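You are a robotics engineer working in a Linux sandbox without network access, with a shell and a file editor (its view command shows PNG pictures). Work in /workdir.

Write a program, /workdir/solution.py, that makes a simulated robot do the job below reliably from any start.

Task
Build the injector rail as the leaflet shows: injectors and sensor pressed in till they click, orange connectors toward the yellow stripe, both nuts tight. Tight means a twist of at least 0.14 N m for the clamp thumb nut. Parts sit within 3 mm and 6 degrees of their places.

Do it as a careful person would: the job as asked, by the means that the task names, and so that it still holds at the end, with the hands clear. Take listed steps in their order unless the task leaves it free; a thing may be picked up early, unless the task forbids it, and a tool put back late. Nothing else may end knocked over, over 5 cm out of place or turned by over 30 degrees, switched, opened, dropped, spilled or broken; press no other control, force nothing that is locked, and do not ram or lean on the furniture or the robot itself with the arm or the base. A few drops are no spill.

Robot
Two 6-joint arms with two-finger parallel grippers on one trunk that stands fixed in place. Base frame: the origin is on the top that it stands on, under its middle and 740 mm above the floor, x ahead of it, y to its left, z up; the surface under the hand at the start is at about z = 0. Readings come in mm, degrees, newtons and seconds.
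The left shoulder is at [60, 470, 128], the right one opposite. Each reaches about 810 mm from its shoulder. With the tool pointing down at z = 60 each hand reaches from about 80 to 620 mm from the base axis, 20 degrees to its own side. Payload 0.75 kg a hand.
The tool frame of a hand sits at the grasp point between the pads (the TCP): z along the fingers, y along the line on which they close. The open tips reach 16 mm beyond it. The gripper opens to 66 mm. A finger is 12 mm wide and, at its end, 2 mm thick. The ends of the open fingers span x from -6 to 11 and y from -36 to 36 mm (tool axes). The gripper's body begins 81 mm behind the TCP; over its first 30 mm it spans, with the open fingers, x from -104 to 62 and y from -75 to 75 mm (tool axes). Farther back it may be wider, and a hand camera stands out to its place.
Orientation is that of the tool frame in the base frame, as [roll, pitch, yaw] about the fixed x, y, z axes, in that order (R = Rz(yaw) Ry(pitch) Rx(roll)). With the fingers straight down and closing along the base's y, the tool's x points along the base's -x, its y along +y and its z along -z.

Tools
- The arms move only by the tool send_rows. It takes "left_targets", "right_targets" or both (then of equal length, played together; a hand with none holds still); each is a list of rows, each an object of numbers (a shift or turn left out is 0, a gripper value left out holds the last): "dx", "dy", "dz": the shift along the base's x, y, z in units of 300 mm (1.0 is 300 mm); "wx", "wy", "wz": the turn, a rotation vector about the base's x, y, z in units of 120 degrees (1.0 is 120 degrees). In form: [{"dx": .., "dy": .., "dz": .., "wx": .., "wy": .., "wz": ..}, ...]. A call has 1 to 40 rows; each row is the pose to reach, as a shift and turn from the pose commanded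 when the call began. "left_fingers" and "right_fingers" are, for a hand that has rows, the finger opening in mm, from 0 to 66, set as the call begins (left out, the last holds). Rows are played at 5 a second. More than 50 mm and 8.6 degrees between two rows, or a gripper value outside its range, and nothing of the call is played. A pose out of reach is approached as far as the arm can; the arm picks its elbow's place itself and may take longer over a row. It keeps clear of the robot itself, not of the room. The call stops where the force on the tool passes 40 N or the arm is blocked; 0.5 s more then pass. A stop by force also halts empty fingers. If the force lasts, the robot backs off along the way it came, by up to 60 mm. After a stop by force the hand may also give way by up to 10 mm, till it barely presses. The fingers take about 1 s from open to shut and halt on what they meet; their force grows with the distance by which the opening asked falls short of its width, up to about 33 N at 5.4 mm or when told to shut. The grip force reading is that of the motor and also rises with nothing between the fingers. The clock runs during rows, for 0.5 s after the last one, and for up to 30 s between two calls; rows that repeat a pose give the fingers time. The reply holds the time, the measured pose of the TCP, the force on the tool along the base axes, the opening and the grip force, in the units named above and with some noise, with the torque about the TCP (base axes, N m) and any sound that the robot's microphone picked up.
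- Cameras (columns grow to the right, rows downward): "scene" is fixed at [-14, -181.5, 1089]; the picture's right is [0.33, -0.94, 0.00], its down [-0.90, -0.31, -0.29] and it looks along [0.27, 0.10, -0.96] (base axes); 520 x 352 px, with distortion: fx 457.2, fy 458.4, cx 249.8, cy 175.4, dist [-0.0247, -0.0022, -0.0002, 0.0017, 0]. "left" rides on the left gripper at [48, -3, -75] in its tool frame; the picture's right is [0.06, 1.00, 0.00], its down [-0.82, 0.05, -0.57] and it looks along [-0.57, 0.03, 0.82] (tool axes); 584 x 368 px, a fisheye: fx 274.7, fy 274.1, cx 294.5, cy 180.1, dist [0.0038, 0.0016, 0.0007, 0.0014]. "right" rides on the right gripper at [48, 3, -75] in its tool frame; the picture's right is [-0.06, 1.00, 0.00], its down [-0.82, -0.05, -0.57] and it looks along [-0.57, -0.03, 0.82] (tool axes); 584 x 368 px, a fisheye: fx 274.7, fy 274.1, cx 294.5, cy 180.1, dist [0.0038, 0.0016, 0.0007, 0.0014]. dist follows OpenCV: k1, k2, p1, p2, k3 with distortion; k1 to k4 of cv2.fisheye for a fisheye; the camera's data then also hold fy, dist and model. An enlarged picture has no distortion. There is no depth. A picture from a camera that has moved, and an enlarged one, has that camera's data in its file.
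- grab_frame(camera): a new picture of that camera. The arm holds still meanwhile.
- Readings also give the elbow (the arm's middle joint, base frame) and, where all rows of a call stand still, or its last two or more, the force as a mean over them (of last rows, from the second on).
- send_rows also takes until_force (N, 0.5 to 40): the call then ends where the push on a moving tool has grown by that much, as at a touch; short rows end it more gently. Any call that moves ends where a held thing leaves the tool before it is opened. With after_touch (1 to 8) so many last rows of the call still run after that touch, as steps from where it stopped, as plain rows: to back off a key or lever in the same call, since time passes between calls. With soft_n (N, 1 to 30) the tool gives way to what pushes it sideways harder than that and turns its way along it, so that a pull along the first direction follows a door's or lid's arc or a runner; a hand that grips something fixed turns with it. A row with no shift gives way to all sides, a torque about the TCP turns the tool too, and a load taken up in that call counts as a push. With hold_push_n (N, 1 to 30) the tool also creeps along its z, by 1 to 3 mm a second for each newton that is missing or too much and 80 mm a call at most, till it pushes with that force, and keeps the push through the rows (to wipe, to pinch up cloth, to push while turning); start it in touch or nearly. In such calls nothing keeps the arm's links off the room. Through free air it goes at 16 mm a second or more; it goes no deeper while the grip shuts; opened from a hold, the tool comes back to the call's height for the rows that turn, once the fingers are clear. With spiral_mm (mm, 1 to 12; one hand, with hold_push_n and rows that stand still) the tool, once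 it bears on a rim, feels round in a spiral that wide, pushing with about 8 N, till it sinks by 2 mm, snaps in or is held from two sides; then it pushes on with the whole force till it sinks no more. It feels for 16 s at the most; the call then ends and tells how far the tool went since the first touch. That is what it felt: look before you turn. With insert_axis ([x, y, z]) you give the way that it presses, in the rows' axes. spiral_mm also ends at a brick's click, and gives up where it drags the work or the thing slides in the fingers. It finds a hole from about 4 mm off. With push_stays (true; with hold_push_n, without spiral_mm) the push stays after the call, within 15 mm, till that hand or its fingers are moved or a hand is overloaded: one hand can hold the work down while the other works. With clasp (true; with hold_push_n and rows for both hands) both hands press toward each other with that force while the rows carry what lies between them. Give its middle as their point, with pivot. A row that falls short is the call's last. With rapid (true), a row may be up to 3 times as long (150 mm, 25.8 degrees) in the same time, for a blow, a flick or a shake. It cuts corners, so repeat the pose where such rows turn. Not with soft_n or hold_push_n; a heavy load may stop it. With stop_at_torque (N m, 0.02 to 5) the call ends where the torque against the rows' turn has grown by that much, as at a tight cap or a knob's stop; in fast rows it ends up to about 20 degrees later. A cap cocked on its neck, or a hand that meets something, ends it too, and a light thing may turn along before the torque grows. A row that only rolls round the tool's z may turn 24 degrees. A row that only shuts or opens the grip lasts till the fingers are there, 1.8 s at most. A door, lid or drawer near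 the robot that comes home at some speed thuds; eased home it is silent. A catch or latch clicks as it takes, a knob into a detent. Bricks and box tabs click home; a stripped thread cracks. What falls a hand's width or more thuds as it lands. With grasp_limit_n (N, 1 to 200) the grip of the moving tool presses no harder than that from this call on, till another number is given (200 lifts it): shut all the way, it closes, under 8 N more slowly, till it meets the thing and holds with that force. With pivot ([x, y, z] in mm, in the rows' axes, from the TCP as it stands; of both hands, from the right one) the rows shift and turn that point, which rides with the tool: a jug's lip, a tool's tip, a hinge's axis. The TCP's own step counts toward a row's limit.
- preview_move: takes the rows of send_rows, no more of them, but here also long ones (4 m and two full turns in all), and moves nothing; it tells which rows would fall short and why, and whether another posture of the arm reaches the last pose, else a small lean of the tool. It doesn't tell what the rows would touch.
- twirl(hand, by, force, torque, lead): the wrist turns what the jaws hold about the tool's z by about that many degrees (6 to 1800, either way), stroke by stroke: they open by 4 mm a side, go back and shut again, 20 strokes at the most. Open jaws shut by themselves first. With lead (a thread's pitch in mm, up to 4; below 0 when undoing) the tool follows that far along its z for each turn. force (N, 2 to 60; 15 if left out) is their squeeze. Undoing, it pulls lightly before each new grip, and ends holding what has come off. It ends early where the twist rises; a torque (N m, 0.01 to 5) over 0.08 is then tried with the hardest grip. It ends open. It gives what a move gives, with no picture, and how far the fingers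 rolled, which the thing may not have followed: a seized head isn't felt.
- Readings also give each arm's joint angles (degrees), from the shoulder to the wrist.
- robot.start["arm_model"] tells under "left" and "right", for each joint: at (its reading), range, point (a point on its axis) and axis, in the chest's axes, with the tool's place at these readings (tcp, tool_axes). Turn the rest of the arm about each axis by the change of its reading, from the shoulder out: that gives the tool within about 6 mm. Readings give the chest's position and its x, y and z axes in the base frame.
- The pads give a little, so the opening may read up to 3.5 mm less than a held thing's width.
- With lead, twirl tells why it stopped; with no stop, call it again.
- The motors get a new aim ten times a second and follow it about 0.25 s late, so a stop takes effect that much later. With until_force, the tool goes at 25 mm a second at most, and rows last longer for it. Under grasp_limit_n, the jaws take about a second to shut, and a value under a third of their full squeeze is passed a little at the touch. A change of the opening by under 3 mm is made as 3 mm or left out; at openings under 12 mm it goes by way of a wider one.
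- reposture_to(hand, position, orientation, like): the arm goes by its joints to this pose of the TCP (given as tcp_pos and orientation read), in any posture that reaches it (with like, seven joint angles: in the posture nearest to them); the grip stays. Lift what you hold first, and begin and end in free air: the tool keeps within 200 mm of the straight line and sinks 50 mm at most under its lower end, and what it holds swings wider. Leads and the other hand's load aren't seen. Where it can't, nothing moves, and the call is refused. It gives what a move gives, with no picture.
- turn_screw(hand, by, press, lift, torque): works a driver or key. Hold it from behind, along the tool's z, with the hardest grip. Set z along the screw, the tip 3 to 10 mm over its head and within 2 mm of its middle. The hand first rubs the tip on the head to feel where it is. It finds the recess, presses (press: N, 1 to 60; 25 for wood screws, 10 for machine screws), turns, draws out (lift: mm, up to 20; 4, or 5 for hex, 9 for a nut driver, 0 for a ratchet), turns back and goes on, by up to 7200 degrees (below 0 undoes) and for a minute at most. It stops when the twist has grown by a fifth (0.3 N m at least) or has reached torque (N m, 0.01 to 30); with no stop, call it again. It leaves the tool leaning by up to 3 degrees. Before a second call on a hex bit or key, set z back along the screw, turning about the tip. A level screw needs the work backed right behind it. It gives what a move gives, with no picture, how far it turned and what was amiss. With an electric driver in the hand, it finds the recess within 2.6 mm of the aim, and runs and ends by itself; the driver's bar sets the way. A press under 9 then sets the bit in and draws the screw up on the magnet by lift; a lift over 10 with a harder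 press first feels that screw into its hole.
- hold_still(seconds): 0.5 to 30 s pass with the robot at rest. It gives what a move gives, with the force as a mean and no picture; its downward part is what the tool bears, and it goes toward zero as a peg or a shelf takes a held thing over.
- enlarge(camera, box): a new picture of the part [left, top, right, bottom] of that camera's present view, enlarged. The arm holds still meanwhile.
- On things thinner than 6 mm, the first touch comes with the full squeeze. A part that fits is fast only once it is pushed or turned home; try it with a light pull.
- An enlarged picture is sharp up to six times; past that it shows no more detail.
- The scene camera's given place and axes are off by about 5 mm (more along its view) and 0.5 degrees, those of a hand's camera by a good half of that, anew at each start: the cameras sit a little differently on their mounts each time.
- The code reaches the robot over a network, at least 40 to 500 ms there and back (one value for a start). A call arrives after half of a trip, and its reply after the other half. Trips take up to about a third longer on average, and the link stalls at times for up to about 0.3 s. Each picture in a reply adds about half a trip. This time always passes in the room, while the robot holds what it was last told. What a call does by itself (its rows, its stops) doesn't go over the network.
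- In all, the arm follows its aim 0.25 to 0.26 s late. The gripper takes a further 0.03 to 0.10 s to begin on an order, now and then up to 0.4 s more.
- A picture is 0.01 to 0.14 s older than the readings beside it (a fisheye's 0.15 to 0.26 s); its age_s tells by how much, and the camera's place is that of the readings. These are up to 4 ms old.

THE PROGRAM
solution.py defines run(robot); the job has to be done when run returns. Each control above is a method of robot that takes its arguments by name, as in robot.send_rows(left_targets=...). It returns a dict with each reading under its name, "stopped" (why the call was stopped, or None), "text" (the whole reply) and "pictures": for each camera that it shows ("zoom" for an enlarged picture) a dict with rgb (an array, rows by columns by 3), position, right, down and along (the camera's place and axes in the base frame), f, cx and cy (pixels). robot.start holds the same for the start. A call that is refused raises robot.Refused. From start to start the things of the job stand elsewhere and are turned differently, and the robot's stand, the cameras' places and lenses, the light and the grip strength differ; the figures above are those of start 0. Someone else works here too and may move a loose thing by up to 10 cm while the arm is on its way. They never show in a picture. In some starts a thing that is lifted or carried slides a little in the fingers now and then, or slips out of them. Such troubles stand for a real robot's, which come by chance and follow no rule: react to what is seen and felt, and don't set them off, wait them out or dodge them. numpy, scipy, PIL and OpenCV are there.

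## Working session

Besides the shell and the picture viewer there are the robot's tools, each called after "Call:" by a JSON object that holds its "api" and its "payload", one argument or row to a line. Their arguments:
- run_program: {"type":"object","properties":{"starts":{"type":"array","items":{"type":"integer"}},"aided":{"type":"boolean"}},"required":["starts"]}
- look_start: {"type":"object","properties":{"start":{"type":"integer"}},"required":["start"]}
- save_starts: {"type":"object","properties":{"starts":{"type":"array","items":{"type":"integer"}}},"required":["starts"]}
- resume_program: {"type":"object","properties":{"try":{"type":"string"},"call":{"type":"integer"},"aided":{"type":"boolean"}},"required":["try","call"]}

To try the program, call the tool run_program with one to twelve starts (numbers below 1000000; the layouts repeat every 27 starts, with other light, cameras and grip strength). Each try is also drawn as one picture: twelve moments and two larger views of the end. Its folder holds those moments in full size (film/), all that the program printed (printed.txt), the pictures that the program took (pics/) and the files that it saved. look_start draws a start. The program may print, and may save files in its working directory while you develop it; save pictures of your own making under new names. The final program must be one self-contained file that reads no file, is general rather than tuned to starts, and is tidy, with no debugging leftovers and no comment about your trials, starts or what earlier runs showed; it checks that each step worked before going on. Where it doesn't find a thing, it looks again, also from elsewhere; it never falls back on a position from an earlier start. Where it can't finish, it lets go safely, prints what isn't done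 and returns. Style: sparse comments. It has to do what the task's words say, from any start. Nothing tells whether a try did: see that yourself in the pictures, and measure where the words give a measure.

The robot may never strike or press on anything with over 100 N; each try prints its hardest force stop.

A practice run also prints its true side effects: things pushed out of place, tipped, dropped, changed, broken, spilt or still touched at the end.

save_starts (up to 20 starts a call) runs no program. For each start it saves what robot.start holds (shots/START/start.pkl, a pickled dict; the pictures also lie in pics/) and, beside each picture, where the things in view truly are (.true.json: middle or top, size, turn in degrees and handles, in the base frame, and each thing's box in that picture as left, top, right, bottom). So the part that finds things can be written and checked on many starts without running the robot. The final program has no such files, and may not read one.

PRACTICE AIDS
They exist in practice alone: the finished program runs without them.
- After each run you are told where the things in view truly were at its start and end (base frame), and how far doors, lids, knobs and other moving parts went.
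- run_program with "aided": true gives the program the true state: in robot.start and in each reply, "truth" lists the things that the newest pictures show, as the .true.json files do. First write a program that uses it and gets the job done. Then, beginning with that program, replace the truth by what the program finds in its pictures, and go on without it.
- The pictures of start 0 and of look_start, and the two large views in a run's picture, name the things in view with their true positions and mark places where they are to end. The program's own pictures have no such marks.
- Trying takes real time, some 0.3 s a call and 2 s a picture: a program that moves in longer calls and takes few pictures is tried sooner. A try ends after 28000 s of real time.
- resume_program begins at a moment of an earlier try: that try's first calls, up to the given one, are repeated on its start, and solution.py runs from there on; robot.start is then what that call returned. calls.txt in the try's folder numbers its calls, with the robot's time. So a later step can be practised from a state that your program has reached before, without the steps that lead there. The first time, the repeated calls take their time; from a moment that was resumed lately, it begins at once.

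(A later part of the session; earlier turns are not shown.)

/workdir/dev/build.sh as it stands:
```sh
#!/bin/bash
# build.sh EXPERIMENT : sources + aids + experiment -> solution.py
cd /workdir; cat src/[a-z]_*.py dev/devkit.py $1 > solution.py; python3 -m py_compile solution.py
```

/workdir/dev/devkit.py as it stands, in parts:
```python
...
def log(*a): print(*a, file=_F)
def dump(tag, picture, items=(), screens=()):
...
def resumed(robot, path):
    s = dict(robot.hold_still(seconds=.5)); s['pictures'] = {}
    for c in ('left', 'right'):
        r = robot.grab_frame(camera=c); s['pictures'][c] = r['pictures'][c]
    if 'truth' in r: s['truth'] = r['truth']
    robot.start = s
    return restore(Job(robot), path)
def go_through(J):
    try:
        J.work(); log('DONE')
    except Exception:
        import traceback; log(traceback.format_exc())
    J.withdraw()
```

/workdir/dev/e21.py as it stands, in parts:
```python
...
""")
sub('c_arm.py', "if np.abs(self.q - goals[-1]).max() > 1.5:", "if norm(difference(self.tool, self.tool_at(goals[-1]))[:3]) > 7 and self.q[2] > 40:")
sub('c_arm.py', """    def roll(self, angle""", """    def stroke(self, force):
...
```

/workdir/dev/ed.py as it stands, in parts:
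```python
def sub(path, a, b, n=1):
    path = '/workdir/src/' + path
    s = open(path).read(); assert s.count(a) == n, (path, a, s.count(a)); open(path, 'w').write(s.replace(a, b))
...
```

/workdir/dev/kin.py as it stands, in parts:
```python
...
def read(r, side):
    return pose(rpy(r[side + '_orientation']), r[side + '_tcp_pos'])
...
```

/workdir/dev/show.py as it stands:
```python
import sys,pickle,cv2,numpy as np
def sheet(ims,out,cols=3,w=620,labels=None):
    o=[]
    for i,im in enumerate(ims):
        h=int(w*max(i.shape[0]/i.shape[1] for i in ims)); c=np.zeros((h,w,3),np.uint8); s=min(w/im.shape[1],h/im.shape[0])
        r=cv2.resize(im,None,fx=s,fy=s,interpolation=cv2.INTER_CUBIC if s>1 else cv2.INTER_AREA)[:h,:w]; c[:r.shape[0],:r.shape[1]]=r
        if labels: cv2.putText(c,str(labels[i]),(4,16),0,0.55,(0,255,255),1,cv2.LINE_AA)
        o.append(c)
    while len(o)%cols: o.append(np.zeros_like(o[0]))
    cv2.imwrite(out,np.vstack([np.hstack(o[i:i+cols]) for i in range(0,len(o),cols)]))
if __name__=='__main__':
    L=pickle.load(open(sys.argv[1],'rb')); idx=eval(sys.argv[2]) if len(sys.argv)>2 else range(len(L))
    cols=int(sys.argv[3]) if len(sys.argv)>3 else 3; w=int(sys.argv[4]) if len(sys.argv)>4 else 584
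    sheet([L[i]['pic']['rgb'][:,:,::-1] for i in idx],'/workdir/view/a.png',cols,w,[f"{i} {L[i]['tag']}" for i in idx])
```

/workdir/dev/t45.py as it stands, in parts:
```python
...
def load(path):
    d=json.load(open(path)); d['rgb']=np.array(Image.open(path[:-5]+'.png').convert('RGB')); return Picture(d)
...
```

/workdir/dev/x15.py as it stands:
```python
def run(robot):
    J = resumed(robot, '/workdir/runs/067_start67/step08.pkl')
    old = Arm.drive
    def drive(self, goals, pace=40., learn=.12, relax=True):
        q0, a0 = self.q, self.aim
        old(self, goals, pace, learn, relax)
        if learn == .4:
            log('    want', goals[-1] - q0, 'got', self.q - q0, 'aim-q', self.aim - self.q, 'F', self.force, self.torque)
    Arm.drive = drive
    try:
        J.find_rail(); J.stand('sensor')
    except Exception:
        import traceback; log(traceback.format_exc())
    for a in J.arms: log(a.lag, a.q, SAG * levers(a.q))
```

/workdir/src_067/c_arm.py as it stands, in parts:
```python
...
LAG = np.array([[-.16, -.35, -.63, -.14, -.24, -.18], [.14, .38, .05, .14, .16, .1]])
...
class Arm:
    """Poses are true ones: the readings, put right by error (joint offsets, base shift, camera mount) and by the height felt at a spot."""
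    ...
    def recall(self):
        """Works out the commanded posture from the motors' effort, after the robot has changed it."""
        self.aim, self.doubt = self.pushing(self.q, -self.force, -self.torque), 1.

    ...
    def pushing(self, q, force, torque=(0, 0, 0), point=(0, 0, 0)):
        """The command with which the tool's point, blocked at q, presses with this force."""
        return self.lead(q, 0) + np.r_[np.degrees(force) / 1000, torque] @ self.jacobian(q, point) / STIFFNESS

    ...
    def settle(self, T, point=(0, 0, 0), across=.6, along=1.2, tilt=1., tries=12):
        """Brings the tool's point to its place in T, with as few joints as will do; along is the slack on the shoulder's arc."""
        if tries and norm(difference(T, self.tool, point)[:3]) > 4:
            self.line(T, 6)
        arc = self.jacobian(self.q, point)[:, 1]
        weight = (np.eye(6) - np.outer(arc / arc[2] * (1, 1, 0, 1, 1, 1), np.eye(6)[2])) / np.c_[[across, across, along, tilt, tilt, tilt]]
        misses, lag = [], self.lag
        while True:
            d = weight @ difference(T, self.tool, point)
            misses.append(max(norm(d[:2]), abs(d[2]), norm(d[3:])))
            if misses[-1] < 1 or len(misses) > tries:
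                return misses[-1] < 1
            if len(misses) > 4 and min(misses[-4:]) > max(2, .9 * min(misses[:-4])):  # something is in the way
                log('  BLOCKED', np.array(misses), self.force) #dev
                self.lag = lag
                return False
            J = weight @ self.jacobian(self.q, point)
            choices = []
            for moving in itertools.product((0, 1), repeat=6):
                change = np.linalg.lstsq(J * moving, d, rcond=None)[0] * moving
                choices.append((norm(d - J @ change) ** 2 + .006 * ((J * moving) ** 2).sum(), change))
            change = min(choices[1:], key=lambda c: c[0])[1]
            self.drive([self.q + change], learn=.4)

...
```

```bash
cd /workdir; ls runs | tail -3; grep -n "want\|BLOCKED\|align" runs/068_start67/out.txt | cut -c1-260 | sed -n 1,70p; tail -n 22 runs/068_start67/out.txt | cut -c1-200
```

```text
067_start74
067_start76
068_start67
13:    want [ 0.    0.    0.   -0.34 -0.21  0.16] got [ 0.01  0.   -0.08 -0.04 -0.36  0.11] aim-q [-0.14 -1.44 -0.47  0.04  0.91  0.03] F [-2.1 -2.3 -1.4] [ 0.1  -0.22  0.01]
14:    want [ 0.    0.    0.   -0.37  0.2   0.08] got [ 0.02 -0.08  0.05 -0.15  0.22  0.11] aim-q [-0.15 -1.36 -0.6   0.07  0.77 -0.04] F [ 1.2  1.2 -0.9] [-0.14  0.14  0.08]
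23:  t1347 align [ 4.05  0.16  8.76  0.08 -0.41 -0.07] F [-0.1 -0.2 -2.3] open 19.5 18.8 
24:    want [ 0.   -0.73  0.    1.63 -0.45 -1.68] got [-0.25 -0.23  0.08  0.4  -0.51 -0.44] aim-q [ 0.13 -1.63 -0.68  1.2   0.83 -1.38] F [-1.8  3.9 -1.5] [-0.07 -0.18 -0.15]
25:    want [ 0.   -0.75  0.    1.45 -0.45 -1.64] got [-0.24 -0.44 -0.05  0.65 -0.29 -0.54] aim-q [ 0.12 -1.55 -0.55  0.92  0.62 -1.38] F [ 0.1  0.6 -1.8] [0.06 0.18 0.19]
26:    want [ 0.56  0.    0.    0.43  0.48 -0.48] got [ 0.4  -0.01 -0.01  0.03  0.63 -0.1 ] aim-q [ 0.04 -1.29 -0.59  0.65  0.6  -0.8 ] F [-0.2 -0.5  0.2] [-0.02  0.09 -0.01]
27:    want [ 0.   -0.12  0.    0.62 -0.44 -0.71] got [-0.15 -0.06 -0.02  0.38 -0.24 -0.54] aim-q [ 0.07 -1.37 -0.58  0.48  0.53 -0.66] F [-1.  -2.4 -1.4] [-0.03  0.17  0.1 ]
28:    want [ 0.   -0.2   0.    0.49 -0.46 -0.52] got [-0.15 -0.21 -0.01 -0.09 -0.63 -0.29] aim-q [ 0.06 -1.3  -0.59  0.83  0.85 -0.74] F [-0.6  0.2 -0.2] [-0.03  0.08  0.01]
29:    want [0.56 0.4  0.   0.   0.94 0.64] got [ 0.35  0.65  0.02 -0.76  0.65  1.55] aim-q [ 0.13 -1.57 -0.62  1.01  1.01 -1.42] F [ 0.7 -0.9 -0.7] [0.02 0.22 0.14]
30:    want [ 0.   -0.46  0.    1.05 -0.12 -1.35] got [-0.08 -0.25 -0.08  0.43 -0.31 -0.95] aim-q [ 0.04 -1.57 -0.52  0.86  0.96 -1.04] F [-1.1 -0.1 -1.1] [-0.01  0.09  0.  ]
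31:  BLOCKED [6.89 6.29 5.89 3.68 3.69 3.47 4.57 4.13] [-1.1 -0.1 -1.1]
33:  t1362 align [ 0.44  1.76 -0.05  0.08  0.24  0.28] F [-1.1 -0.1 -1.1] open 19.5 18.2 
34:    want [ 0.   -0.25  0.    0.8   0.   -0.81] got [-0.05 -0.06 -0.03 -0.17  0.2   0.38] aim-q [-0.07 -1.33 -0.56  0.95  0.57 -1.33] F [ 0.4 -2.1 -0.7] [-0.02  0.16  0.02]
35:    want [ 0.   -0.2   0.    1.08 -0.21 -1.16] got [ 0.01  0.01  0.03  0.25 -0.   -0.19] aim-q [-0.13 -1.4  -0.63  0.94  0.56 -1.25] F [-2.   1.2 -0.9] [-0.03 -0.14 -0.23]
36:    want [ 0.   -0.22  0.    0.76 -0.21 -0.9 ] got [-0.   -0.03 -0.02  0.3  -0.01 -0.25] aim-q [-0.11 -1.41 -0.58  0.7   0.53 -1.07] F [-0.1  0.7 -1.6] [0.01 0.17 0.11]
37:    want [ 0.   -0.18  0.    0.5  -0.19 -0.69] got [-0.05 -0.06 -0.   -0.07 -0.31 -0.11] aim-q [-0.06 -1.38 -0.6   0.81  0.8  -1.08] F [-0.1  2.  -1.5] [-0.02  0.12  0.  ]
38:    want [ 0.   -0.18  0.    0.65  0.   -0.76] got [-0.15  0.06 -0.12 -0.15  0.11  0.21] aim-q [ 0.04 -1.53 -0.48  1.05  0.61 -1.48] F [-0.1  2.3 -0.3] [-0.01  0.1   0.02]
39:    want [ 0.38  0.    0.    0.69  0.41 -0.63] got [ 0.23 -0.09  0.07  0.23  0.34 -0.31] aim-q [ 0.03 -1.24 -0.67  0.7   0.78 -0.82] F [ 0.7 -2.2 -0.4] [0.01 0.22 0.1 ]
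40:    want [ 0.    0.    0.    0.5  -0.24 -0.48] got [-0.13  0.03 -0.01 -0.03  0.02 -0.1 ] aim-q [ 0.04 -1.37 -0.59  0.77  0.47 -0.89] F [-0.2 -1.6 -1.3] [-0.05 -0.21 -0.11]
41:  BLOCKED [3.65 4.62 3.34 2.33 3.03 5.31 2.63 4.36] [-0.2 -1.6 -1.3]
43:  t1374 align [ 2.11  0.82  1.04 -0.02  0.26 -0.21] F [-0.2 -1.6 -1.3] open 19.5 18.3 
44:    want [ 0.27  0.    0.    0.45  0.   -0.31] got [ 0.03 -0.04 -0.03 -0.28 -0.05  0.21] aim-q [ 0.12 -1.1  -0.57  0.7   0.83 -0.66] F [ 1.6 -2.3 -1. ] [0.03 0.19 0.2 ]
45:    want [ 0.   -0.14  0.    1.1  -0.37 -1.07] got [ 0.    0.04 -0.03  0.13 -0.25  0.09] aim-q [-0.07 -1.32 -0.57  1.09  0.65 -1.4 ] F [-0.6  1.1 -1.1] [-0.01  0.06 -0.01]
46:    want [ 0.   -0.14  0.    0.99  0.   -0.87] got [-0.02 -0.02 -0.01  0.34  0.02 -0.15] aim-q [-0.05 -1.29 -0.59  0.9   0.72 -1.11] F [-0.5  1.1  0.2] [0.   0.1  0.03]
47:    want [ 0.   -0.16  0.    0.72 -0.15 -1.1 ] got [-0.03 -0.04 -0.    0.17 -0.13 -0.35] aim-q [-0.04 -1.32 -0.6   0.8   0.74 -1.26] F [-0.1  1.1 -1.7] [0.01 0.24 0.13]
48:    want [ 0.   -0.13  0.    0.58  0.   -0.61] got [-0.03 -0.    0.   -0.28  0.03  0.05] aim-q [-0.03 -1.35 -0.6   1.11  0.71 -1.17] F [-1.7  0.5 -0.4] [ 0.02  0.02 -0.07]
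49:    want [0.64 0.42 0.   0.   1.02 0.42] got [ 0.77  0.85  0.09 -0.67  1.26  1.15] aim-q [-0.2  -1.68 -0.68  0.91  0.51 -1.24] F [-1.9  1.9 -3.1] [ 0.01 -0.21 -0.13]
50:    want [ 0.   -0.31  0.    0.34  0.    0.  ] got [ 0.01 -0.1  -0.08  0.12  0.1   0.32] aim-q [-0.1  -1.55 -0.52  0.46  0.61 -0.96] F [ 0.3  1.4 -1.7] [0.02 0.27 0.12]
51:    want [ 0.   -0.16  0.    0.31  0.   -0.42] got [-0.07 -0.22 -0.03 -0.27 -0.02  0.29] aim-q [-0.02 -1.32 -0.57  0.82  0.73 -1.35] F [ 0.5  0.7 -1.8] [0.01 0.22 0.13]
52:    want [ 0.    0.    0.    0.74 -0.18 -1.21] got [-0.15 -0.05  0.06  0.14  0.01 -0.81] aim-q [ 0.06 -1.32 -0.66  0.84  0.52 -1.04] F [-0.9 -1.8 -0.7] [ 0.03 -0.18 -0.13]
53:    want [ 0.   -0.15  0.    0.74 -0.52 -0.66] got [-0.09 -0.1  -0.05  0.14 -0.69 -0.19] aim-q [-0.   -1.42 -0.55  0.85  0.83 -1.11] F [-0.8  0.5 -0.5] [0.01 0.15 0.06]
54:    want [ 0.   -0.13  0.    0.83  0.   -0.86] got [-0.05 -0.01  0.01 -0.14  0.03  0.01] aim-q [-0.04 -1.5  -0.61  1.21  0.66 -1.51] F [-0.8  1.4 -1.7] [ 0.   -0.03  0.01]
55:  BLOCKED [4.49 4.9  4.51 3.28 2.77 4.08 1.45 1.51 3.32 4.27 3.79 4.29] [-0.8  1.4 -1.7]
57:  t1394 align [ 0.9   1.55  0.81  0.05 -0.22  0.05] F [-0.8  1.4 -1.7] open 19.5 18.8 
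58:    want [ 0.   -0.15  0.    0.79 -0.12 -0.52] got [-0.22 -0.04  0.07 -0.36 -0.36  0.63] aim-q [ 0.11 -1.25 -0.67  1.12  1.02 -1.29] F [ 0.1  0.  -0.2] [0.01 0.18 0.11]
59:    want [ 0.   -0.35  0.    1.37 -0.23 -1.53] got [-0.19 -0.01 -0.06  0.59 -0.21 -0.51] aim-q [ 0.07 -1.5  -0.54  0.89  0.8  -1.31] F [ 1.  -0.8 -1.6] [0.02 0.18 0.2 ]
60:    want [ 0.52  0.    0.    0.4   0.65 -0.41] got [ 0.54  0.04 -0.07  0.1   1.08 -0.05] aim-q [-0.14 -1.27 -0.53  0.55  0.4  -0.78] F [-0.7 -1.3 -0.1] [ 0.    0.07 -0.07]
61:    want [ 0.    0.    0.    0.39 -0.34 -0.41] got [-0.13 -0.05  0.02 -0.06 -0.1  -0.01] aim-q [ 0.01 -1.18 -0.62  0.69  0.5  -0.89] F [-0.7 -4.9  0.5] [ 0.   -0.19 -0.1 ]
62:    want [ 0.    0.    0.    0.56 -0.48 -0.61] got [-0.11  0.02  0.07 -0.11 -0.56 -0.31] aim-q [-0.01 -1.25 -0.67  0.92  0.77 -0.81] F [-0.4 -2.  -0.3] [-0.04  0.04 -0.01]
63:    want [ 0.   -0.22  0.    0.76 -0.2  -0.47] got [ 0.01  0.02 -0.11 -0.03 -0.23  0.48] aim-q [-0.13 -1.48 -0.49  1.04  0.74 -1.45] F [-2.1  2.9 -0.3] [-0.05  0.   -0.03]
64:    want [ 0.   -0.19  0.    0.96  0.14 -1.09] got [-0.16 -0.05 -0.01  0.4  -0.01 -0.59] aim-q [ 0.03 -1.42 -0.59  0.8   0.86 -1.01] F [ 0.2 -0.8 -1.1] [-0.01  0.06 -0.01]
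65:  BLOCKED [3.3  5.83 5.03 2.56 3.93 3.23 4.92 3.46] [ 0.2 -0.8 -1.1]
67:  t1406 align [ 0.33  1.83  0.54  0.12  0.41 -0.15] F [ 0.2 -0.8 -1.1] open 19.5 18.7 
68:    want [ 0.   -0.13  0.    0.72  0.   -1.03] got [-0.05 -0.01 -0.04 -0.37  0.05  0.19] aim-q [-0.07 -1.27 -0.56  1.06  0.73 -1.36] F [-0.2  0.9 -0.8] [0.   0.1  0.01]
69:    want [ 0.   -0.12  0.    1.21  0.   -1.01] got [-0.02 -0.01  0.    0.48  0.03 -0.17] aim-q [-0.09 -1.28 -0.6   0.83  0.74 -1.13] F [-0.7 -2.4 -1.1] [-0.01  0.22  0.04]
70:    want [ 0.   -0.16  0.    0.77 -0.13 -1.11] got [-0.04 -0.05  0.02  0.05 -0.07 -0.32] aim-q [-0.08 -1.3  -0.62  0.96  0.71 -1.21] F [-0.1 -2.6  0.1] [0.01 0.11 0.  ]
71:    want [ 0.   -0.15  0.    0.74 -0.15 -0.85] got [-0.02 -0.03  0.    0.12 -0.03 -0.17] aim-q [-0.1  -1.34 -0.6   0.87  0.64 -1.18] F [ 0.1  1.2 -1.6] [-0.03  0.18  0.05]
72:    want [ 0.   -0.14  0.    0.64 -0.15 -0.71] got [ 0.    0.01 -0.05 -0.03  0.07  0.24] aim-q [-0.12 -1.39 -0.55  0.92  0.52 -1.45] F [-0.6  0.2 -0.7] [-0.01  0.13  0.03]
73:    want [ 0.   -0.13  0.    0.75 -0.18 -1.01] got [-0.05 -0.04  0.05  0.18 -0.25 -0.46] aim-q [-0.07 -1.36 -0.65  0.81  0.77 -1.05] F [-0.9  3.7 -2.1] [ 0.   -0.12 -0.09]
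74:    want [ 0.   -0.14  0.    0.55  0.   -0.42] got [-0.01 -0.25  0.05 -0.38  0.    0.58] aim-q [-0.11 -1.17 -0.65  1.18  0.7  -1.5 ] F [-0.7  2.6 -0.4] [-0.05  0.07 -0.02]
75:    want [ 0.    0.    0.    0.92 -0.13 -1.15] got [-0.14  0.03 -0.02  0.31 -0.06 -0.58] aim-q [ 0.03 -1.29 -0.58  0.86  0.64 -1.07] F [ 0.  -0.1 -1.1] [ 0.   -0.16 -0.1 ]
76:    want [0.56 0.43 0.   0.   0.75 0.35] got [ 0.41  0.48 -0.03 -0.48  0.93  0.96] aim-q [ 0.04 -1.31 -0.56  0.73  0.52 -1.11] F [-1.7  1.7 -1. ] [ 0.01 -0.06 -0.13]
77:    want [ 0.   -0.17  0.    0.75 -0.45 -0.99] got [-0.12 -0.08  0.06  0.45 -0.58 -0.96] aim-q [ 0.03 -1.36 -0.66  0.54  0.8  -0.65] F [ 0.5 -0.7 -2. ] [-0.01  0.26  0.14]
78:    want [ 0.   -0.22  0.    0.38 -0.12 -0.19] got [ 0.01  0.   -0.   -0.27 -0.    0.25] aim-q [-0.1  -1.52 -0.59  0.89  0.57 -1.06] F [-1.2  0.9  0. ] [-0.05  0.11 -0.02]
79:    want [ 0.   -0.22  0.    0.64 -0.1  -0.42] got [-0.09 -0.15 -0.05  0.4  -0.19 -0.36] aim-q [ 0.   -1.4  -0.55  0.49  0.76 -0.69] F [-0.7  0.  -1.6] [-0.03  0.13  0.03]
81:  t1426 align [ 1.44  1.15 -0.08 -0.4   0.43 -0.04] F [-0.7  0.  -1.6] open 19.5 18.8 
82:    want [0.57 0.2  0.   0.   0.82 0.55] got [ 0.55  0.42  0.01 -0.76  1.11  1.18] aim-q [-0.07 -1.57 -0.61  1.    0.39 -1.26] F [-1.9  2.  -2.4] [ 0.01 -0.09 -0.12]
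83:    want [ 0.   -0.24  0.    0.77 -0.34 -0.65] got [-0.08  0.08 -0.14  0.19 -0.26 -0.53] aim-q [ 0.   -1.71 -0.46  0.83  0.55 -0.87] F [-1.6  1.3 -0.8] [-0.03  0.   -0.1 ]
84:    want [ 0.   -0.34  0.    0.92 -0.13 -0.51] got [-0.22 -0.61  0.04  0.27 -0.47 -0.41] aim-q [ 0.14 -1.18 -0.64  0.9   0.95 -0.85] F [-0.8  1.1 -1.1] [-0.03  0.07 -0.01]
85:    want [ 0.    0.    0.    0.94 -0.11 -0.54] got [-0.22 -0.04  0.04  0.4  -0.37 -0.49] aim-q [ 0.14 -1.36 -0.64  0.78  0.94 -0.8 ] F [-0.4  0.5 -1.5] [0.   0.21 0.13]
86:    want [ 0.   -0.13  0.    0.77 -0.15 -0.43] got [ 0.01 -0.19 -0.02  0.14 -0.02 -0.  ] aim-q [-0.09 -1.34 -0.58  0.88  0.59 -1.18] F [-2.3  3.2 -1.5] [-0.08 -0.15 -0.17]
87:    want [ 0.    0.    0.    0.69 -0.12 -0.48] got [-0.09  0.02 -0.04  0.24 -0.   -0.42] aim-q [ 0.01 -1.4  -0.56  0.69  0.58 -0.81] F [-0.2 -1.5 -1.3] [ 0.02 -0.17 -0.11]
88:    want [ 0.    0.    0.    0.59 -0.24 -0.27] got [-0.13 -0.03  0.02  0.3  -0.21 -0.13] aim-q [ 0.05 -1.36 -0.62  0.54  0.64 -0.9 ] F [ 0.5 -2.1 -1.4] [-0.01  0.19  0.07]
89:    want [ 0.76  0.59  0.   -0.67  1.09  1.24] got [ 0.78  0.62 -0.1  -1.2   1.16  1.56] aim-q [-0.1  -1.42 -0.5   0.77  0.61 -1.08] F [ 0.5 -0.8 -1.8] [0.05 0.16 0.2 ]
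90:    want [ 0.    0.    0.    0.68  0.   -0.59] got [-0.02 -0.02  0.    0.   -0.01 -0.03] aim-q [-0.07 -1.38 -0.6   1.03  0.67 -1.38] F [ 1.5 -1.2 -0.5] [0.05 0.18 0.18]
91:  BLOCKED [3.7  3.56 3.87 3.86 3.32 2.82 2.95 2.77 3.08 3.09] [ 1.5 -1.2 -0.5]
98:  t1451 align [ 1.22 -2.27  9.   -2.    2.88 -0.22] F [-1.1  2.  -1.9] open 19.5 18.9 
99:    want [ 0.   -0.23  0.    0.94 -0.28 -0.87] got [ 0.   -0.35  0.03  0.42 -0.19 -0.53] aim-q [-0.08 -1.24 -0.66  0.81  0.59 -1.  ] F [ 0.8  0.  -1. ] [-0.03  0.23  0.14]
100:    want [0.   0.16 0.   0.44 0.   0.  ] got [-0.06  0.1  -0.05  0.06  0.06  0.13] aim-q [-0.01 -1.28 -0.58  0.67  0.59 -0.8 ] F [ 0.4 -1.8 -1. ] [0.03 0.18 0.15]
101:    want [ 0.    0.    0.    0.56 -0.23 -0.61] got [-0.05  0.01 -0.    0.08 -0.01 -0.34] aim-q [-0.02 -1.34 -0.63  0.77  0.43 -0.94] F [-0.4 -1.5 -2.8] [ 0.02 -0.11 -0.04]
    want [ 0.    0.    0.    0.64  0.28 -0.39] got [ 0.01  0.02  0.01  0.65  0.54 -0.22] aim-q [-0.1  -1.54 -0.47  0.5   0.19 -1.04] F [ 2.7 -5.1 -0.9] [0.04 0.18 0.23]
    want [ 0.    0.    0.    0.   -0.23  0.  ] got [ 0.06  0.    0.01 -0.28 -0.17  0.3 ] aim-q [-0.14 -1.52 -0.48  0.79  0.33 -1.18] F [-0.7  1.6 -1.2] [ 0.02 -0.12 -0.12]
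    want [ 0.    0.    0.    0.17  0.   -0.42] got [ 0.   -0.02  0.03 -0.01 -0.02  0.06] aim-q [-0.09 -1.49 -0.49  0.68  0.4  -1.35] F [-0.6  0.5 -0.9] [ 0.02 -0.13 -0.07]
  #27 rail 0.73 234 [-0.39  0.03  0.34  0.03 -0.13 -0.  ] red 1.0 yellow 1.0 lit 1.0 black 0.2 brass 0.7 orange 0.8 green 0.0
  t1577 align [-0.03  0.4   0.55  0.13  0.06 -0.25] F [-0.6  0.5 -0.9] open 19.5 18.9 
  t1581 lower 5.2  F [-3.1 -5.3  5.2] open 19.5 18.8 
  t1583 lower 5.2  F [ -1.2 -11.2  14.1] open 19.5 19.2 
  t1583 dipped [ 1.38  1.9  -0.76 -0.37 -1.56  0.  ] F [ -1.2 -11.2  14.1] open 19.5 19.2 
Traceback (most recent call last):
  File "solution.py", line 2050, in run
    J.find_rail(); J.stand('sensor')
                   ~~~~~~~^^^^^^^^^^
  File "solution.py", line 1739, in stand
    raise Trouble('the %s does not enter its port' % kind)
<run_path>.Trouble: the sensor does not enter its port

[[-0.21 -0.46 -0.36 -0.63 -0.69 -0.18]
 [ 0.35  0.36  0.37  0.15  0.04  0.7 ]] [ -0.04 -27.86 110.73  -1.07  98.69  -2.1 ] [[ 0.   -0.78  0.   -0.01  0.    0.  ]
 [ 0.   -0.22  0.   -0.01  0.01  0.  ]]
[[-0.39 -0.99 -0.91  0.46  0.   -1.08]
 [ 0.21 -0.15 -0.02  1.04  0.51 -0.66]] [106.78  12.21 127.97 -80.23  59.88 -52.88] [[ 0.   -1.49  0.   -0.25  0.11  0.  ]
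 [ 0.   -0.43  0.   -0.25  0.16  0.  ]]
```

```bash
cd /workdir/dev; cat > t49.py <<'EOF'
from lib import *
for run in sorted(glob.glob('/workdir/runs/06[67]_start*')):
    rows=[]
    for p in sorted(glob.glob(run+'/step*.pkl')):
        arms=pickle.load(open(p,'rb'))[4]
        rows.append([a[1]-LAG for a in arms])
    rows=np.array(rows)
    txt=open(run+'/out.txt').read()
    print(os.path.basename(run), 'B',txt.count('BLOCKED'),'R',txt.count('RESYNC'),'S',txt.count('STOP'),txt.count('SHORT'), *[np.abs(rows[:,k]).max((0,1)).round(1) for k in (0,1)], *[rows[:,k].mean((0,1)).round(1) for k in (0,1)])
run='/workdir/runs/067_start67'
for p in sorted(glob.glob(run+'/step*.pkl')):
    arms=pickle.load(open(p,'rb'))[4]; print(p[-6:], *(arms[1][1]-LAG))
EOF
python3 t49.py; grep -n "RESYNC\|SHORT\|STOP" /workdir/runs/067_start67/out.txt /workdir/runs/067_start74/out.txt
```

```text
066_start27 B 5 R 0 S 2 0 [0.1 0.2 0.3 0.5 0.2 0.5] [0.2 0.3 0.5 0.2 0.3 0.3] [ 0.  -0.1  0.2 -0.1 -0.1  0.1] [-0.   0.  -0.2  0.   0.1 -0.1]
066_start28 B 9 R 1 S 4 0 [0.2 0.4 0.4 0.5 0.7 0.5] [0.5 0.4 0.9 0.7 0.7 0.9] [ 0.1 -0.1  0.  -0.   0.1  0.1] [-0.   0.  -0.1 -0.   0.1  0.1]
066_start29 B 0 R 0 S 2 0 [0.  0.1 0.2 0.1 0.1 0.1] [0.1 0.3 0.3 0.2 0.3 0.4] [ 0.   0.  -0.1  0.   0.1 -0. ] [ 0.  -0.1 -0.1 -0.   0.1  0.1]
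066_start30 B 1 R 0 S 2 0 [0.1 0.1 0.3 0.2 0.2 0.2] [0.2 0.2 0.5 0.3 0.4 0.2] [ 0.  -0.  -0.1 -0.   0.1  0. ] [-0.  -0.  -0.1  0.   0.1 -0. ]
066_start33 B 2 R 0 S 2 0 [0.1 0.2 0.8 0.7 0.4 0.8] [0.4 0.5 0.6 0.3 0.6 0.4] [-0.  -0.1 -0.3 -0.2  0.2  0.2] [-0.1 -0.2  0.2  0.   0.1  0. ]
066_start35 B 5 R 0 S 4 0 [0.3 0.1 0.3 0.1 0.2 0.2] [0.3 0.2 0.4 0.3 0.3 0.4] [ 0.1  0.  -0.  -0.  -0.1  0.1] [-0.1 -0.1 -0.1  0.   0.1 -0.1]
066_start37 B 1 R 0 S 2 0 [0.2 0.2 0.2 0.1 0.3 0.2] [0.4 0.2 0.7 0.4 0.4 0.2] [ 0.1 -0.  -0.1 -0.1  0.1  0.1] [-0.   0.1 -0.3  0.   0.2  0. ]
066_start40 B 1 R 0 S 2 0 [0.1 0.2 0.1 0.4 0.2 0.4] [0.2 0.2 0.6 0.2 0.5 0.3] [ 0.  -0.1 -0.   0.1  0.1 -0.1] [-0.1 -0.1 -0.2  0.1  0.2 -0.1]
066_start42 B 1 R 0 S 1 0 [0.1 0.1 0.5 0.2 0.5 0.2] [0.1 0.3 0.2 0.2 0.3 0.2] [ 0.  -0.  -0.3 -0.1  0.3  0. ] [ 0.1 -0.1 -0.1  0.1  0.1 -0. ]
066_start50 B 0 R 0 S 2 0 [0.1 0.3 0.2 0.2 0.3 0.2] [0.1 0.1 0.2 0.1 0.2 0.3] [ 0.  -0.1 -0.   0.1  0.1 -0.1] [ 0.   0.  -0.1 -0.   0.1 -0. ]
066_start51 B 4 R 0 S 3 0 [0.4 0.2 0.7 0.8 0.7 0.8] [0.1 0.3 0.4 0.3 0.4 0.5] [-0.  -0.  -0.3 -0.2  0.3  0.2] [-0.1  0.1 -0.2  0.   0.2 -0.1]
066_start53 B 11 R 0 S 2 0 [0.2 0.2 0.3 0.1 0.2 0.3] [0.5 0.5 0.8 0.3 0.5 0.5] [ 0.1 -0.1  0.1 -0.   0.1 -0. ] [-0.  -0.   0.1  0.  -0.1 -0. ]
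067_start58 B 0 R 0 S 2 0 [0.1 0.2 0.2 0.1 0.1 0.1] [0.2 0.1 0.3 0.1 0.3 0.2] [ 0. -0. -0. -0.  0.  0.] [ 0.  -0.  -0.1 -0.   0.1  0. ]
067_start59 B 1 R 0 S 2 0 [0.2 0.4 0.2 0.3 0.4 0.3] [0.2 0.3 0.6 0.2 0.3 0.4] [-0.  -0.1 -0.  -0.1 -0.   0. ] [-0.  -0.  -0.  -0.   0.1  0.1]
067_start61 B 4 R 0 S 2 0 [0.1 0.2 0.4 0.3 0.3 0.3] [0.2 0.4 0.4 0.3 0.4 0.4] [-0.   0.1 -0.2  0.   0.1  0. ] [ 0.  -0.1  0.   0.   0.1  0. ]
067_start63 B 3 R 0 S 2 0 [0.1 0.1 0.3 0.1 0.2 0.3] [0.1 0.3 0.6 0.2 0.4 0.3] [ 0.1 -0.1 -0.1 -0.   0.1  0.1] [ 0.   0.1 -0.3 -0.   0.2  0.1]
067_start65 B 1 R 0 S 2 0 [0.1 0.2 0.2 0.2 0.2 0.2] [0.3 0.3 0.6 0.3 0.2 0.3] [ 0.  -0.1  0.  -0.   0.1  0.1] [ 0.  -0.1 -0.1  0.   0.1  0. ]
067_start66 B 3 R 0 S 2 0 [0.1 0.3 0.2 0.1 0.3 0.1] [0.4 0.5 0.5 0.4 0.4 0.4] [ 0.  -0.1  0.   0.   0.1  0. ] [-0.1 -0.2  0.1  0.   0.1 -0.1]
067_start67 B 24 R 1 S 6 0 [0.3 0.1 0.3 0.5 0.5 0.6] [0.5 0.8 0.7 0.9 0.9 0.9] [ 0.1 -0.1  0.1 -0.1 -0.1  0.1] [-0.1 -0.3 -0.   0.1  0.2 -0. ]
067_start69 B 1 R 0 S 2 0 [0.2 0.1 0.7 0.4 0.5 0.5] [0.1 0.7 0.7 0.2 0.3 0.9] [-0.  -0.  -0.3 -0.1  0.3 -0. ] [ 0.   0.1 -0.1  0.   0.1 -0. ]
067_start71 B 1 R 0 S 3 0 [0.1 0.2 0.6 0.7 0.3 0.9] [0.3 0.4 0.2 0.3 0.3 0.4] [ 0.  -0.1 -0.2 -0.1  0.1  0.1] [-0.   0.1 -0.1  0.1 -0.  -0. ]
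067_start73 B 0 R 0 S 2 0 [0.1 0.2 0.3 0.2 0.4 0.3] [0.1 0.3 0.3 0.2 0.5 0.2] [ 0.  -0.1 -0.2  0.   0.2  0. ] [-0.   0.  -0.1 -0.   0.1  0. ]
067_start74 B 12 R 0 S 4 0 [0.2 0.3 0.4 0.4 0.4 0.3] [0.9 0.6 0.5 0.9 0.5 0.7] [ 0.  -0.  -0.2 -0.2  0.1  0.1] [-0.2 -0.2  0.1 -0.1  0.   0. ]
067_start76 B 5 R 1 S 3 0 [0.2 0.3 0.3 0.7 0.3 0.8] [0.5 0.5 0.9 0.3 0.6 0.4] [ 0.  -0.1  0.1  0.1  0.1 -0.1] [-0.2 -0.2  0.3  0.1 -0.1 -0.1]
00.pkl [-0.17  0.   -0.17  0.12  0.14  0.04] [ 0.01 -0.05 -0.05 -0.05  0.07 -0.08]
01.pkl [-0.16 -0.05  0.02  0.09  0.13  0.06] [-0.01  0.02  0.05 -0.04  0.32  0.08]
02.pkl [-0.15 -0.05  0.02  0.14  0.15 -0.1 ] [-0.04 -0.2   0.13  0.18 -0.    0.05]
03.pkl [-0.14 -0.11  0.02  0.16  0.03  0.08] [-0.03 -0.24  0.31  0.16  0.16  0.12]
04.pkl [-0.16 -0.1   0.01  0.09  0.02  0.03] [-0.05 -0.18  0.17  0.14  0.18  0.15]
05.pkl [-0.25 -0.02 -0.06  0.13  0.06 -0.08] [-0.05 -0.22  0.02  0.07  0.16  0.2 ]
06.pkl [-0.31 -0.06 -0.02  0.1   0.13 -0.16] [-0.01 -0.24 -0.    0.05  0.17  0.24]
07.pkl [-0.38 -0.12 -0.17  0.18  0.32 -0.11] [ 0.03 -0.21 -0.11 -0.06  0.26  0.33]
08.pkl [-0.39 -0.16 -0.26  0.17  0.46 -0.4 ] [ 0.03 -0.18 -0.14  0.43  0.74  0.2 ]
09.pkl [-0.18 -0.66 -0.42  0.09 -0.15 -0.9 ] [ 0.21 -0.5   0.43  0.9   0.04  0.22]
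10.pkl [-0.25 -0.76 -0.71 -0.12  0.32 -0.32] [ 0.16 -0.09  0.07  0.5   0.9  -0.02]
11.pkl [-0.52 -0.54 -0.54  0.13  0.19 -0.38] [ 0.07 -0.41  0.41  0.13  0.62 -0.08]
12.pkl [-0.52 -0.78 -0.45  0.01  0.31 -0.12] [-0.01 -0.77  0.47  0.18  0.27 -0.01]
/workdir/runs/067_start67/out.txt:263:  STOP stopped in row 6 (left hand): the held thing left the tool; the commanded pose is now the measured one [ 0.9 -2.9  1.4] [0.17, 0.1, 0.08]
/workdir/runs/067_start67/out.txt:377:  STOP stopped in row 6 (left hand): the held thing left the tool; the commanded pose is now the measured one [-0.3  1.4 -0.7] [-0.03, -0.05, 0.02]
/workdir/runs/067_start67/out.txt:650:  STOP stopped in row 9 (right hand): the force on the tool passed its limit at 40 N (the readings are from after the stop); the commanded pose is now the measured one [ 1.5  1.1 -0.3] [0.05, -0.11, -0.05]
/workdir/runs/067_start67/out.txt:652:  STOP stopped in row 6 (right hand): the held thing left the tool; the commanded pose is now the measured one [4.  5.3 2.8] [-0.26, 0.15, -0.04]
/workdir/runs/067_start67/out.txt:688:  STOP stopped in row 29 (right hand): the torque grew by the amount asked; the commanded pose is now the measured one [0.1 0.2 3.8] [0.07, -0.17, -0.09]
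/workdir/runs/067_start67/out.txt:748:  STOP stopped in row 4 (right hand): the torque grew by the amount asked; the commanded pose is now the measured one [ 0.1  1.9 -0.6] [-0.15, 0.0, -0.19]
/workdir/runs/067_start67/out.txt:754:  RESYNC [-0.22 -1.8   2.26  0.65 -1.25 -0.41]
/workdir/runs/067_start74/out.txt:349:  STOP stopped in row 3 (left hand): the held thing left the tool; the commanded pose is now the measured one [ 0.9  1.4 -0.7] [-0.1, 0.0, -0.04]
/workdir/runs/067_start74/out.txt:498:  STOP stopped in row 5 (right hand): the held thing left the tool; the commanded pose is now the measured one [-0.8  0.3 -0.9] [0.12, -0.27, 0.0]
/workdir/runs/067_start74/out.txt:603:  STOP stopped in row 7 (left hand): the torque grew by the amount asked; the commanded pose is now the measured one [-1.8  4.7 -0.3] [-0.25, -0.08, -0.19]
/workdir/runs/067_start74/out.txt:668:  STOP stopped in row 7 (right hand): the torque grew by the amount asked; the commanded pose is now the measured one [0.8 0.8 0.2] [-0.05, 0.14, -0.18]
```

```bash
cd /workdir; grep -l reposture dev/*.py old/* src_0*/* 2>/dev/null; grep -l reposture runs/*/calls.txt | head; grep -n "reposture" -r dev/*.py old 2>/dev/null | head
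```

```text
runs/009_start15/calls.txt
runs/010_start15/calls.txt
runs/011_start15/calls.txt
runs/012_start15/calls.txt
runs/013_start15/calls.txt
runs/014_start15/calls.txt
runs/015_start15/calls.txt
runs/016_start15/calls.txt
runs/017_start15/calls.txt
runs/018_start15/calls.txt
```

```bash
cd /workdir; grep -l reposture runs/*/calls.txt | awk -F/ '{print $2}' | cut -c1-3 | uniq | tr '\n' ' '; ls runs/018_start15; grep -rn -i "reposture" runs/018_start15/*.txt runs/009_start15/*.txt | head; grep -rl "reposture" runs/*/*.py | head -3
```

```text
009 010 011 012 013 014 015 016 017 018 019 020 021 022 023 024 025 026 calls.txt
dbg
film
film.png
out.txt
pics
printed.txt
solution.py
runs/018_start15/calls.txt:2:2 4.5 s reposture_to
runs/018_start15/calls.txt:4:4 8.5 s reposture_to
runs/009_start15/calls.txt:18:18 59.1 s reposture_to
runs/009_start15/printed.txt:20:reposture  t59.1 e [-0.15 -0.   -0.88  0.13  0.35 -0.18] dp [2.2 1.7 4.5] F [-5.0, -5.1, -3.7] [] None
runs/009_start15/solution.py
runs/010_start15/solution.py
runs/011_start15/solution.py
```

```bash
cd /workdir; grep -n -B12 -A14 "reposture_to" runs/026_*/solution.py | head -70; ls runs | grep -E "^02[5-9]"; grep -h -i "reposture" runs/0[12]*/printed.txt runs/0[12]*/out.txt 2>/dev/null | head
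```

```text
runs/026_start15/solution.py-417-            for moving in itertools.product((0, 1), repeat=6):
runs/026_start15/solution.py-418-                change = np.linalg.lstsq(J * moving, d, rcond=None)[0] * moving
runs/026_start15/solution.py-419-                choices.append((norm(d - J @ change) ** 2 + .006 * ((J * moving) ** 2).sum(), change))
runs/026_start15/solution.py-420-            change = min(choices[1:], key=lambda c: c[0])[1]
runs/026_start15/solution.py-421-            goal = self.q + change
runs/026_start15/solution.py-422-            boost *= boost * change >= 0
runs/026_start15/solution.py-423-            if not self.drive([goal + boost * (change != 0)], free=False):
runs/026_start15/solution.py-424-                return False
runs/026_start15/solution.py-425-            boost += .5 * (goal - self.q).clip(-.6, .6) * (change != 0)
runs/026_start15/solution.py-426-
runs/026_start15/solution.py-427-    def resync(self):
runs/026_start15/solution.py-428-        """Makes the commanded pose a known one; in free air only."""
runs/026_start15/solution.py:429:        self.note(self.robot.reposture_to(hand=self.side, position=self.reply[self.side + '_tcp_pos'], orientation=self.reply[self.side + '_orientation'],
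runs/026_start15/solution.py-430-                                          like=self.reply[self.side + '_joint angles']))
runs/026_start15/solution.py-431-        self.aim = self.q
runs/026_start15/solution.py-432-
runs/026_start15/solution.py-433-    def grip(self, opening, force=200, rows=2):
runs/026_start15/solution.py-434-        self.play([self.aim] * rows, opening, grasp_limit_n=force)
runs/026_start15/solution.py-435-
runs/026_start15/solution.py-436-    def look(self, point=None, size=150):
runs/026_start15/solution.py-437-        """A picture from the hand: the whole view, or size mm round a point."""
runs/026_start15/solution.py-438-        if point is None:
runs/026_start15/solution.py-439-            picture = Picture(self.robot.grab_frame(camera=self.side)['pictures'][self.side])
runs/026_start15/solution.py-440-        else:
runs/026_start15/solution.py-441-            c = apply(inv(self.tool @ self.mount()), point)
runs/026_start15/solution.py-442-            height, width = self.lens.rgb.shape[:2]
runs/026_start15/solution.py-443-            half = np.clip(self.lens.f * np.arctan2(size / 2, norm(c)), 45, height / 2 - 1)
--
runs/026_start4/solution.py-417-            for moving in itertools.product((0, 1), repeat=6):
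runs/026_start4/solution.py-418-                change = np.linalg.lstsq(J * moving, d, rcond=None)[0] * moving
runs/026_start4/solution.py-419-                choices.append((norm(d - J @ change) ** 2 + .006 * ((J * moving) ** 2).sum(), change))
runs/026_start4/solution.py-420-            change = min(choices[1:], key=lambda c: c[0])[1]
runs/026_start4/solution.py-421-            goal = self.q + change
runs/026_start4/solution.py-422-            boost *= boost * change >= 0
runs/026_start4/solution.py-423-            if not self.drive([goal + boost * (change != 0)], free=False):
runs/026_start4/solution.py-424-                return False
runs/026_start4/solution.py-425-            boost += .5 * (goal - self.q).clip(-.6, .6) * (change != 0)
runs/026_start4/solution.py-426-
runs/026_start4/solution.py-427-    def resync(self):
runs/026_start4/solution.py-428-        """Makes the commanded pose a known one; in free air only."""
runs/026_start4/solution.py:429:        self.note(self.robot.reposture_to(hand=self.side, position=self.reply[self.side + '_tcp_pos'], orientation=self.reply[self.side + '_orientation'],
runs/026_start4/solution.py-430-                                          like=self.reply[self.side + '_joint angles']))
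runs/026_start4/solution.py-431-        self.aim = self.q
runs/026_start4/solution.py-432-
runs/026_start4/solution.py-433-    def grip(self, opening, force=200, rows=2):
runs/026_start4/solution.py-434-        self.play([self.aim] * rows, opening, grasp_limit_n=force)
runs/026_start4/solution.py-435-
runs/026_start4/solution.py-436-    def look(self, point=None, size=150):
runs/026_start4/solution.py-437-        """A picture from the hand: the whole view, or size mm round a point."""
runs/026_start4/solution.py-438-        if point is None:
runs/026_start4/solution.py-439-            picture = Picture(self.robot.grab_frame(camera=self.side)['pictures'][self.side])
runs/026_start4/solution.py-440-        else:
runs/026_start4/solution.py-441-            c = apply(inv(self.tool @ self.mount()), point)
runs/026_start4/solution.py-442-            height, width = self.lens.rgb.shape[:2]
runs/026_start4/solution.py-443-            half = np.clip(self.lens.f * np.arctan2(size / 2, norm(c)), 45, height / 2 - 1)
025_start15
025_start4
026_start15
026_start4
027_start15
028_start15
029_start15
reposture  t97.0 e [-0.18 -1.47  0.39 -0.46 -0.4   0.31] dp [ 1.1 -1.4  3.5] F [4.2, 5.0, -0.1] [] None
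reposture  t103.8 e [ 0.12  0.05 -0.95  0.23  0.36 -0.24] dp [1.1 3.5 4.5] F [-5.1, -5.8, -3.7] [] None
reposture  t110.7 e [-0.08 -1.24  0.21 -0.37 -0.17  0.29] dp [ 0.9 -0.9  3.5] F [5.0, 5.3, 0.6] [] None
reposture  t117.5 e [ 0.29 -0.02 -0.91  0.01  0.32 -0.31] dp [0.8 3.7 4.7] F [-4.9, -6.1, -3.3] [] None
```

```bash
cd /workdir/dev; python3 - <<'EOF'
from ed import *
sub('c_arm.py', """        misses, lag = [], self.lag
""", """        misses = []
""")
sub('c_arm.py', """            if len(misses) > 4 and min(misses[-4:]) > max(2, .9 * min(misses[:-4])):  # something is in the way
                log('  BLOCKED', np.array(misses), self.force) #dev
                self.lag = lag
                return False
""", """            if len(misses) > 4 and min(misses[-4:]) > max(2, .9 * min(misses[:-4])):  # blocked, or hunting
                log('  BLOCKED', np.array(misses), self.force) #dev
                self.lag = LAG
                self.recall()
                return False
""")
EOF
cd ..; bash dev/build.sh dev/x15.py
```

```text
(no output)
```

Call:
{"api": "resume_program", "payload": {
  "try": "067_start67",
  "call": 636,
  "aided": true
}}

```text
start 67: the program ran to its end; ended at 1381 s after 47 calls; force stops 0; side effects: none; picture: runs/069_start67/film.png
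truly, at the start (base frame, mm): injector rail body middle [245.0, -86.0, 45.0], turned 179.0 degrees; injector seal middle [161.0, 269.0, 6.0], turned -63.0 degrees; injector seal middle [244.0, 312.0, 6.0], turned 157.0 degrees; injector seal middle [73.0, 37.0, 6.0], turned 2.0 degrees; injector seal middle [377.0, 11.0, 6.0], turned 147.0 degrees; clamp bar middle [229.0, -446.0, 4.0], turned 128.0 degrees; gas injector middle [255.0, 141.0, 10.0], turned -127.0 degrees; gas injector middle [42.0, 141.0, 10.0], turned 0.0 degrees; gas injector middle [184.0, 33.0, 10.0], turned -32.0 degrees; gas injector middle [274.0, 450.0, 10.0], turned -100.0 degrees; clamp thumb nut middle [142.0, -211.0, 8.0], turned -89.0 degrees; clamp thumb nut middle [179.0, -284.0, 8.0], turned 6.0 degrees; pressure sensor middle [320.0, -210.0, 11.0], turned -11.0 degrees; injector block middle [315.0, 250.0, 16.0], turned -90.0 degrees; leaflet middle [550.0, 9.0, 133.0], turned -93.0 degrees; sensor block middle [360.0, -360.0, 10.0], turned -90.0 degrees
truly, at the end (base frame, mm): injector rail body middle [245.0, -86.0, 45.0], turned 179.0 degrees; injector seal middle [238.0, -86.0, 35.0], turned 110.0 degrees; injector seal middle [198.0, -86.0, 35.0], turned -114.0 degrees; injector seal middle [318.0, -87.0, 35.0], turned 163.0 degrees; injector seal middle [278.0, -87.0, 35.0], turned 87.0 degrees; clamp bar middle [229.0, -446.0, 4.0], turned 128.0 degrees; gas injector middle [278.0, -80.0, 53.0], turned 179.0 degrees; gas injector middle [238.0, -79.0, 53.0], turned 179.0 degrees; gas injector middle [318.0, -80.0, 53.0], turned 179.0 degrees; gas injector middle [198.0, -79.0, 53.0], turned 179.0 degrees; clamp thumb nut middle [142.0, -211.0, 8.0], turned -89.0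 degrees; clamp thumb nut middle [179.0, -284.0, 8.0], turned 6.0 degrees; pressure sensor middle [130.0, -85.0, 44.0], turned -158.0 degrees; injector block middle [315.0, 250.0, 16.0], turned -90.0 degrees; sensor block middle [360.0, -360.0, 10.0], turned -90.0 degrees
```

```bash
cd /workdir; f=$(ls -d runs/* | tail -1); grep -n "want\|BLOCKED\|align\|lower\|STOOD" $f/out.txt | cut -c1-220 | sed -n 1,60p; tail -n 6 $f/out.txt | cut -c1-200
```

```text
13:    want [ 0.    0.    0.09 -0.39  0.    0.31] got [ 0.02 -0.01  0.05 -0.01 -0.03  0.24] aim-q [-0.16 -1.42 -0.5  -0.05  0.8   0.07] F [2.8 1.1 0. ] [-0.13  0.14  0.07]
14:    want [ 0.    0.    0.   -0.44  0.    0.1 ] got [-0.01 -0.08  0.07 -0.37 -0.02  0.  ] aim-q [-0.13 -1.36 -0.6   0.18  0.79  0.12] F [ 1.4  1.6 -1.2] [-0.07  0.06  0.02]
23:  t1348 align [ 4.25 -0.64  8.88 -0.   -0.62 -0.13] F [-0.1 -0.3 -2.3] open 19.5 19.0 
24:    want [ 0.   -0.76  0.    1.37 -0.52 -1.62] got [-0.24 -0.12  0.01  0.52 -0.25 -0.76] aim-q [ 0.11 -1.76 -0.62  0.83  0.51 -0.93] F [-0.8  0.8 -2.3] [-0.03 -0.18 -0.09]
25:    want [ 0.39 -0.51  0.    0.64  0.   -0.55] got [ 0.08 -0.56  0.06 -0.37 -0.16  0.31] aim-q [ 0.17 -1.19 -0.67  1.12  0.89 -1.07] F [-1.8  2.6 -0.4] [-0.01  0.04 -0.04]
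26:    want [ 0.25  0.    0.    0.98  0.   -0.94] got [ 0.21 -0.02 -0.01 -0.02  0.1   0.17] aim-q [-0.03 -1.21 -0.6   1.26  0.63 -1.46] F [-1.3  3.1  1. ] [-0.02  0.01 -0.08]
27:    want [ 0.    0.    0.    1.07 -0.14 -1.14] got [-0.09  0.    0.05  0.61 -0.23 -0.66] aim-q [ 0.03 -1.23 -0.66  0.71  0.82 -0.92] F [-0.6  1.5 -0.7] [-0.06  0.16  0.05]
28:    want [ 0.   -0.14  0.    0.52 -0.12 -0.6 ] got [-0.04  0.02 -0.06  0.2  -0.27 -0.44] aim-q [-0.02 -1.39 -0.55  0.57  0.89 -0.61] F [-0.2  0.5 -1.4] [0.03 0.24 0.13]
29:    want [ 0.   -0.18  0.    0.47  0.11 -0.34] got [-0.01 -0.05 -0.01 -0.21  0.52  0.65] aim-q [-0.05 -1.39 -0.6   0.93  0.36 -1.43] F [-0.4 -0.8 -0.6] [-0.04  0.05 -0.09]
30:    want [ 0.   -0.14  0.    0.71 -0.43 -1.03] got [-0.11  0.05 -0.09  0.26 -0.55 -0.65] aim-q [ 0.04 -1.48 -0.51  0.7   0.8  -0.82] F [ 0.  -2.3 -1.5] [-0.04  0.13  0.02]
31:    want [ 0.   -0.25  0.    0.76  0.   -0.71] got [-0.02 -0.3   0.01  0.07  0.06 -0.09] aim-q [-0.05 -1.28 -0.62  0.94  0.65 -1.06] F [ 0.6 -0.1  0.2] [-0.02  0.12  0.09]
32:  BLOCKED [6.07 6.3  5.86 4.64 2.27 2.49 3.78 3.47 3.02] [ 0.6 -0.1  0.2]
34:  t1365 align [0.68 1.76 1.5  0.31 0.67 0.25] F [ 0.6 -0.1  0.2] open 19.5 19.3 
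35:    want [ 0.    0.    0.    0.72  0.   -0.49] got [-0.02 -0.02  0.04  0.69 -0.04 -0.4 ] aim-q [ 0.01 -0.91 -0.33 -0.23  0.1  -0.09] F [ 0.3 -1.6 -1.6] [0.06 0.14 0.17]
37:  t1367 align [ 0.41 -0.31  0.51 -0.12  1.03 -0.13] F [ 0.3 -1.6 -1.6] open 19.5 18.6 
38:  t1371 lower 4.8  F [-1.1 -3.5  1.1] open 19.5 19.3 
39:  t1373 lower -0.4  F [ 1.5 -1.2  1.6] open 19.5 19.4 
42:STOOD ([130.0, -85.0, 44.0], -158.0, 0)
[[-0.21 -0.46 -0.36 -0.63 -0.69 -0.18]
 [ 0.35  0.36  0.37  0.15  0.04  0.7 ]] [ -0.04 -27.86 110.73  -1.07  98.69  -2.1 ] [[ 0.   -0.78  0.   -0.01  0.    0.  ]
 [ 0.   -0.22  0.   -0.01  0.01  0.  ]]
[[-0.16 -0.35 -0.63 -0.14 -0.24 -0.2 ]
 [ 0.17  0.38  0.05  0.13  0.16  0.1 ]] [107.84   8.14 128.37 -71.44  57.19 -59.03] [[ 0.   -1.44  0.   -0.25  0.09  0.  ]
 [ 0.   -0.41  0.   -0.25  0.13  0.  ]]
```

```bash
cd /workdir; cat > dev/x16.py <<'EOF'
def run(robot):
    J = resumed(robot, '/workdir/runs/067_start67/step08.pkl')
    old = Arm.drive; rec = []
    def drive(self, goals, pace=40., learn=.12, relax=True):
        q0, a0 = self.q, self.aim
        old(self, goals, pace, learn, relax)
        lag = self.lag; self.lag = LAG; r = self.pushing(self.q, -self.force, -self.torque); self.lag = lag
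        rec.append((self.side, self.reply['time_s'], learn, relax, q0, goals[-1], self.q, self.aim, r, self.force, self.torque, self.lag, self.doubt, bool(self.held)))
        if len(rec) % 10 == 0: _pk.dump(rec, open('rec.pkl', 'wb'))
    Arm.drive = drive
    go_through(J)
    _pk.dump(rec, open('rec.pkl', 'wb'))
EOF
bash dev/build.sh dev/x16.py
```

```text
(no output)
```

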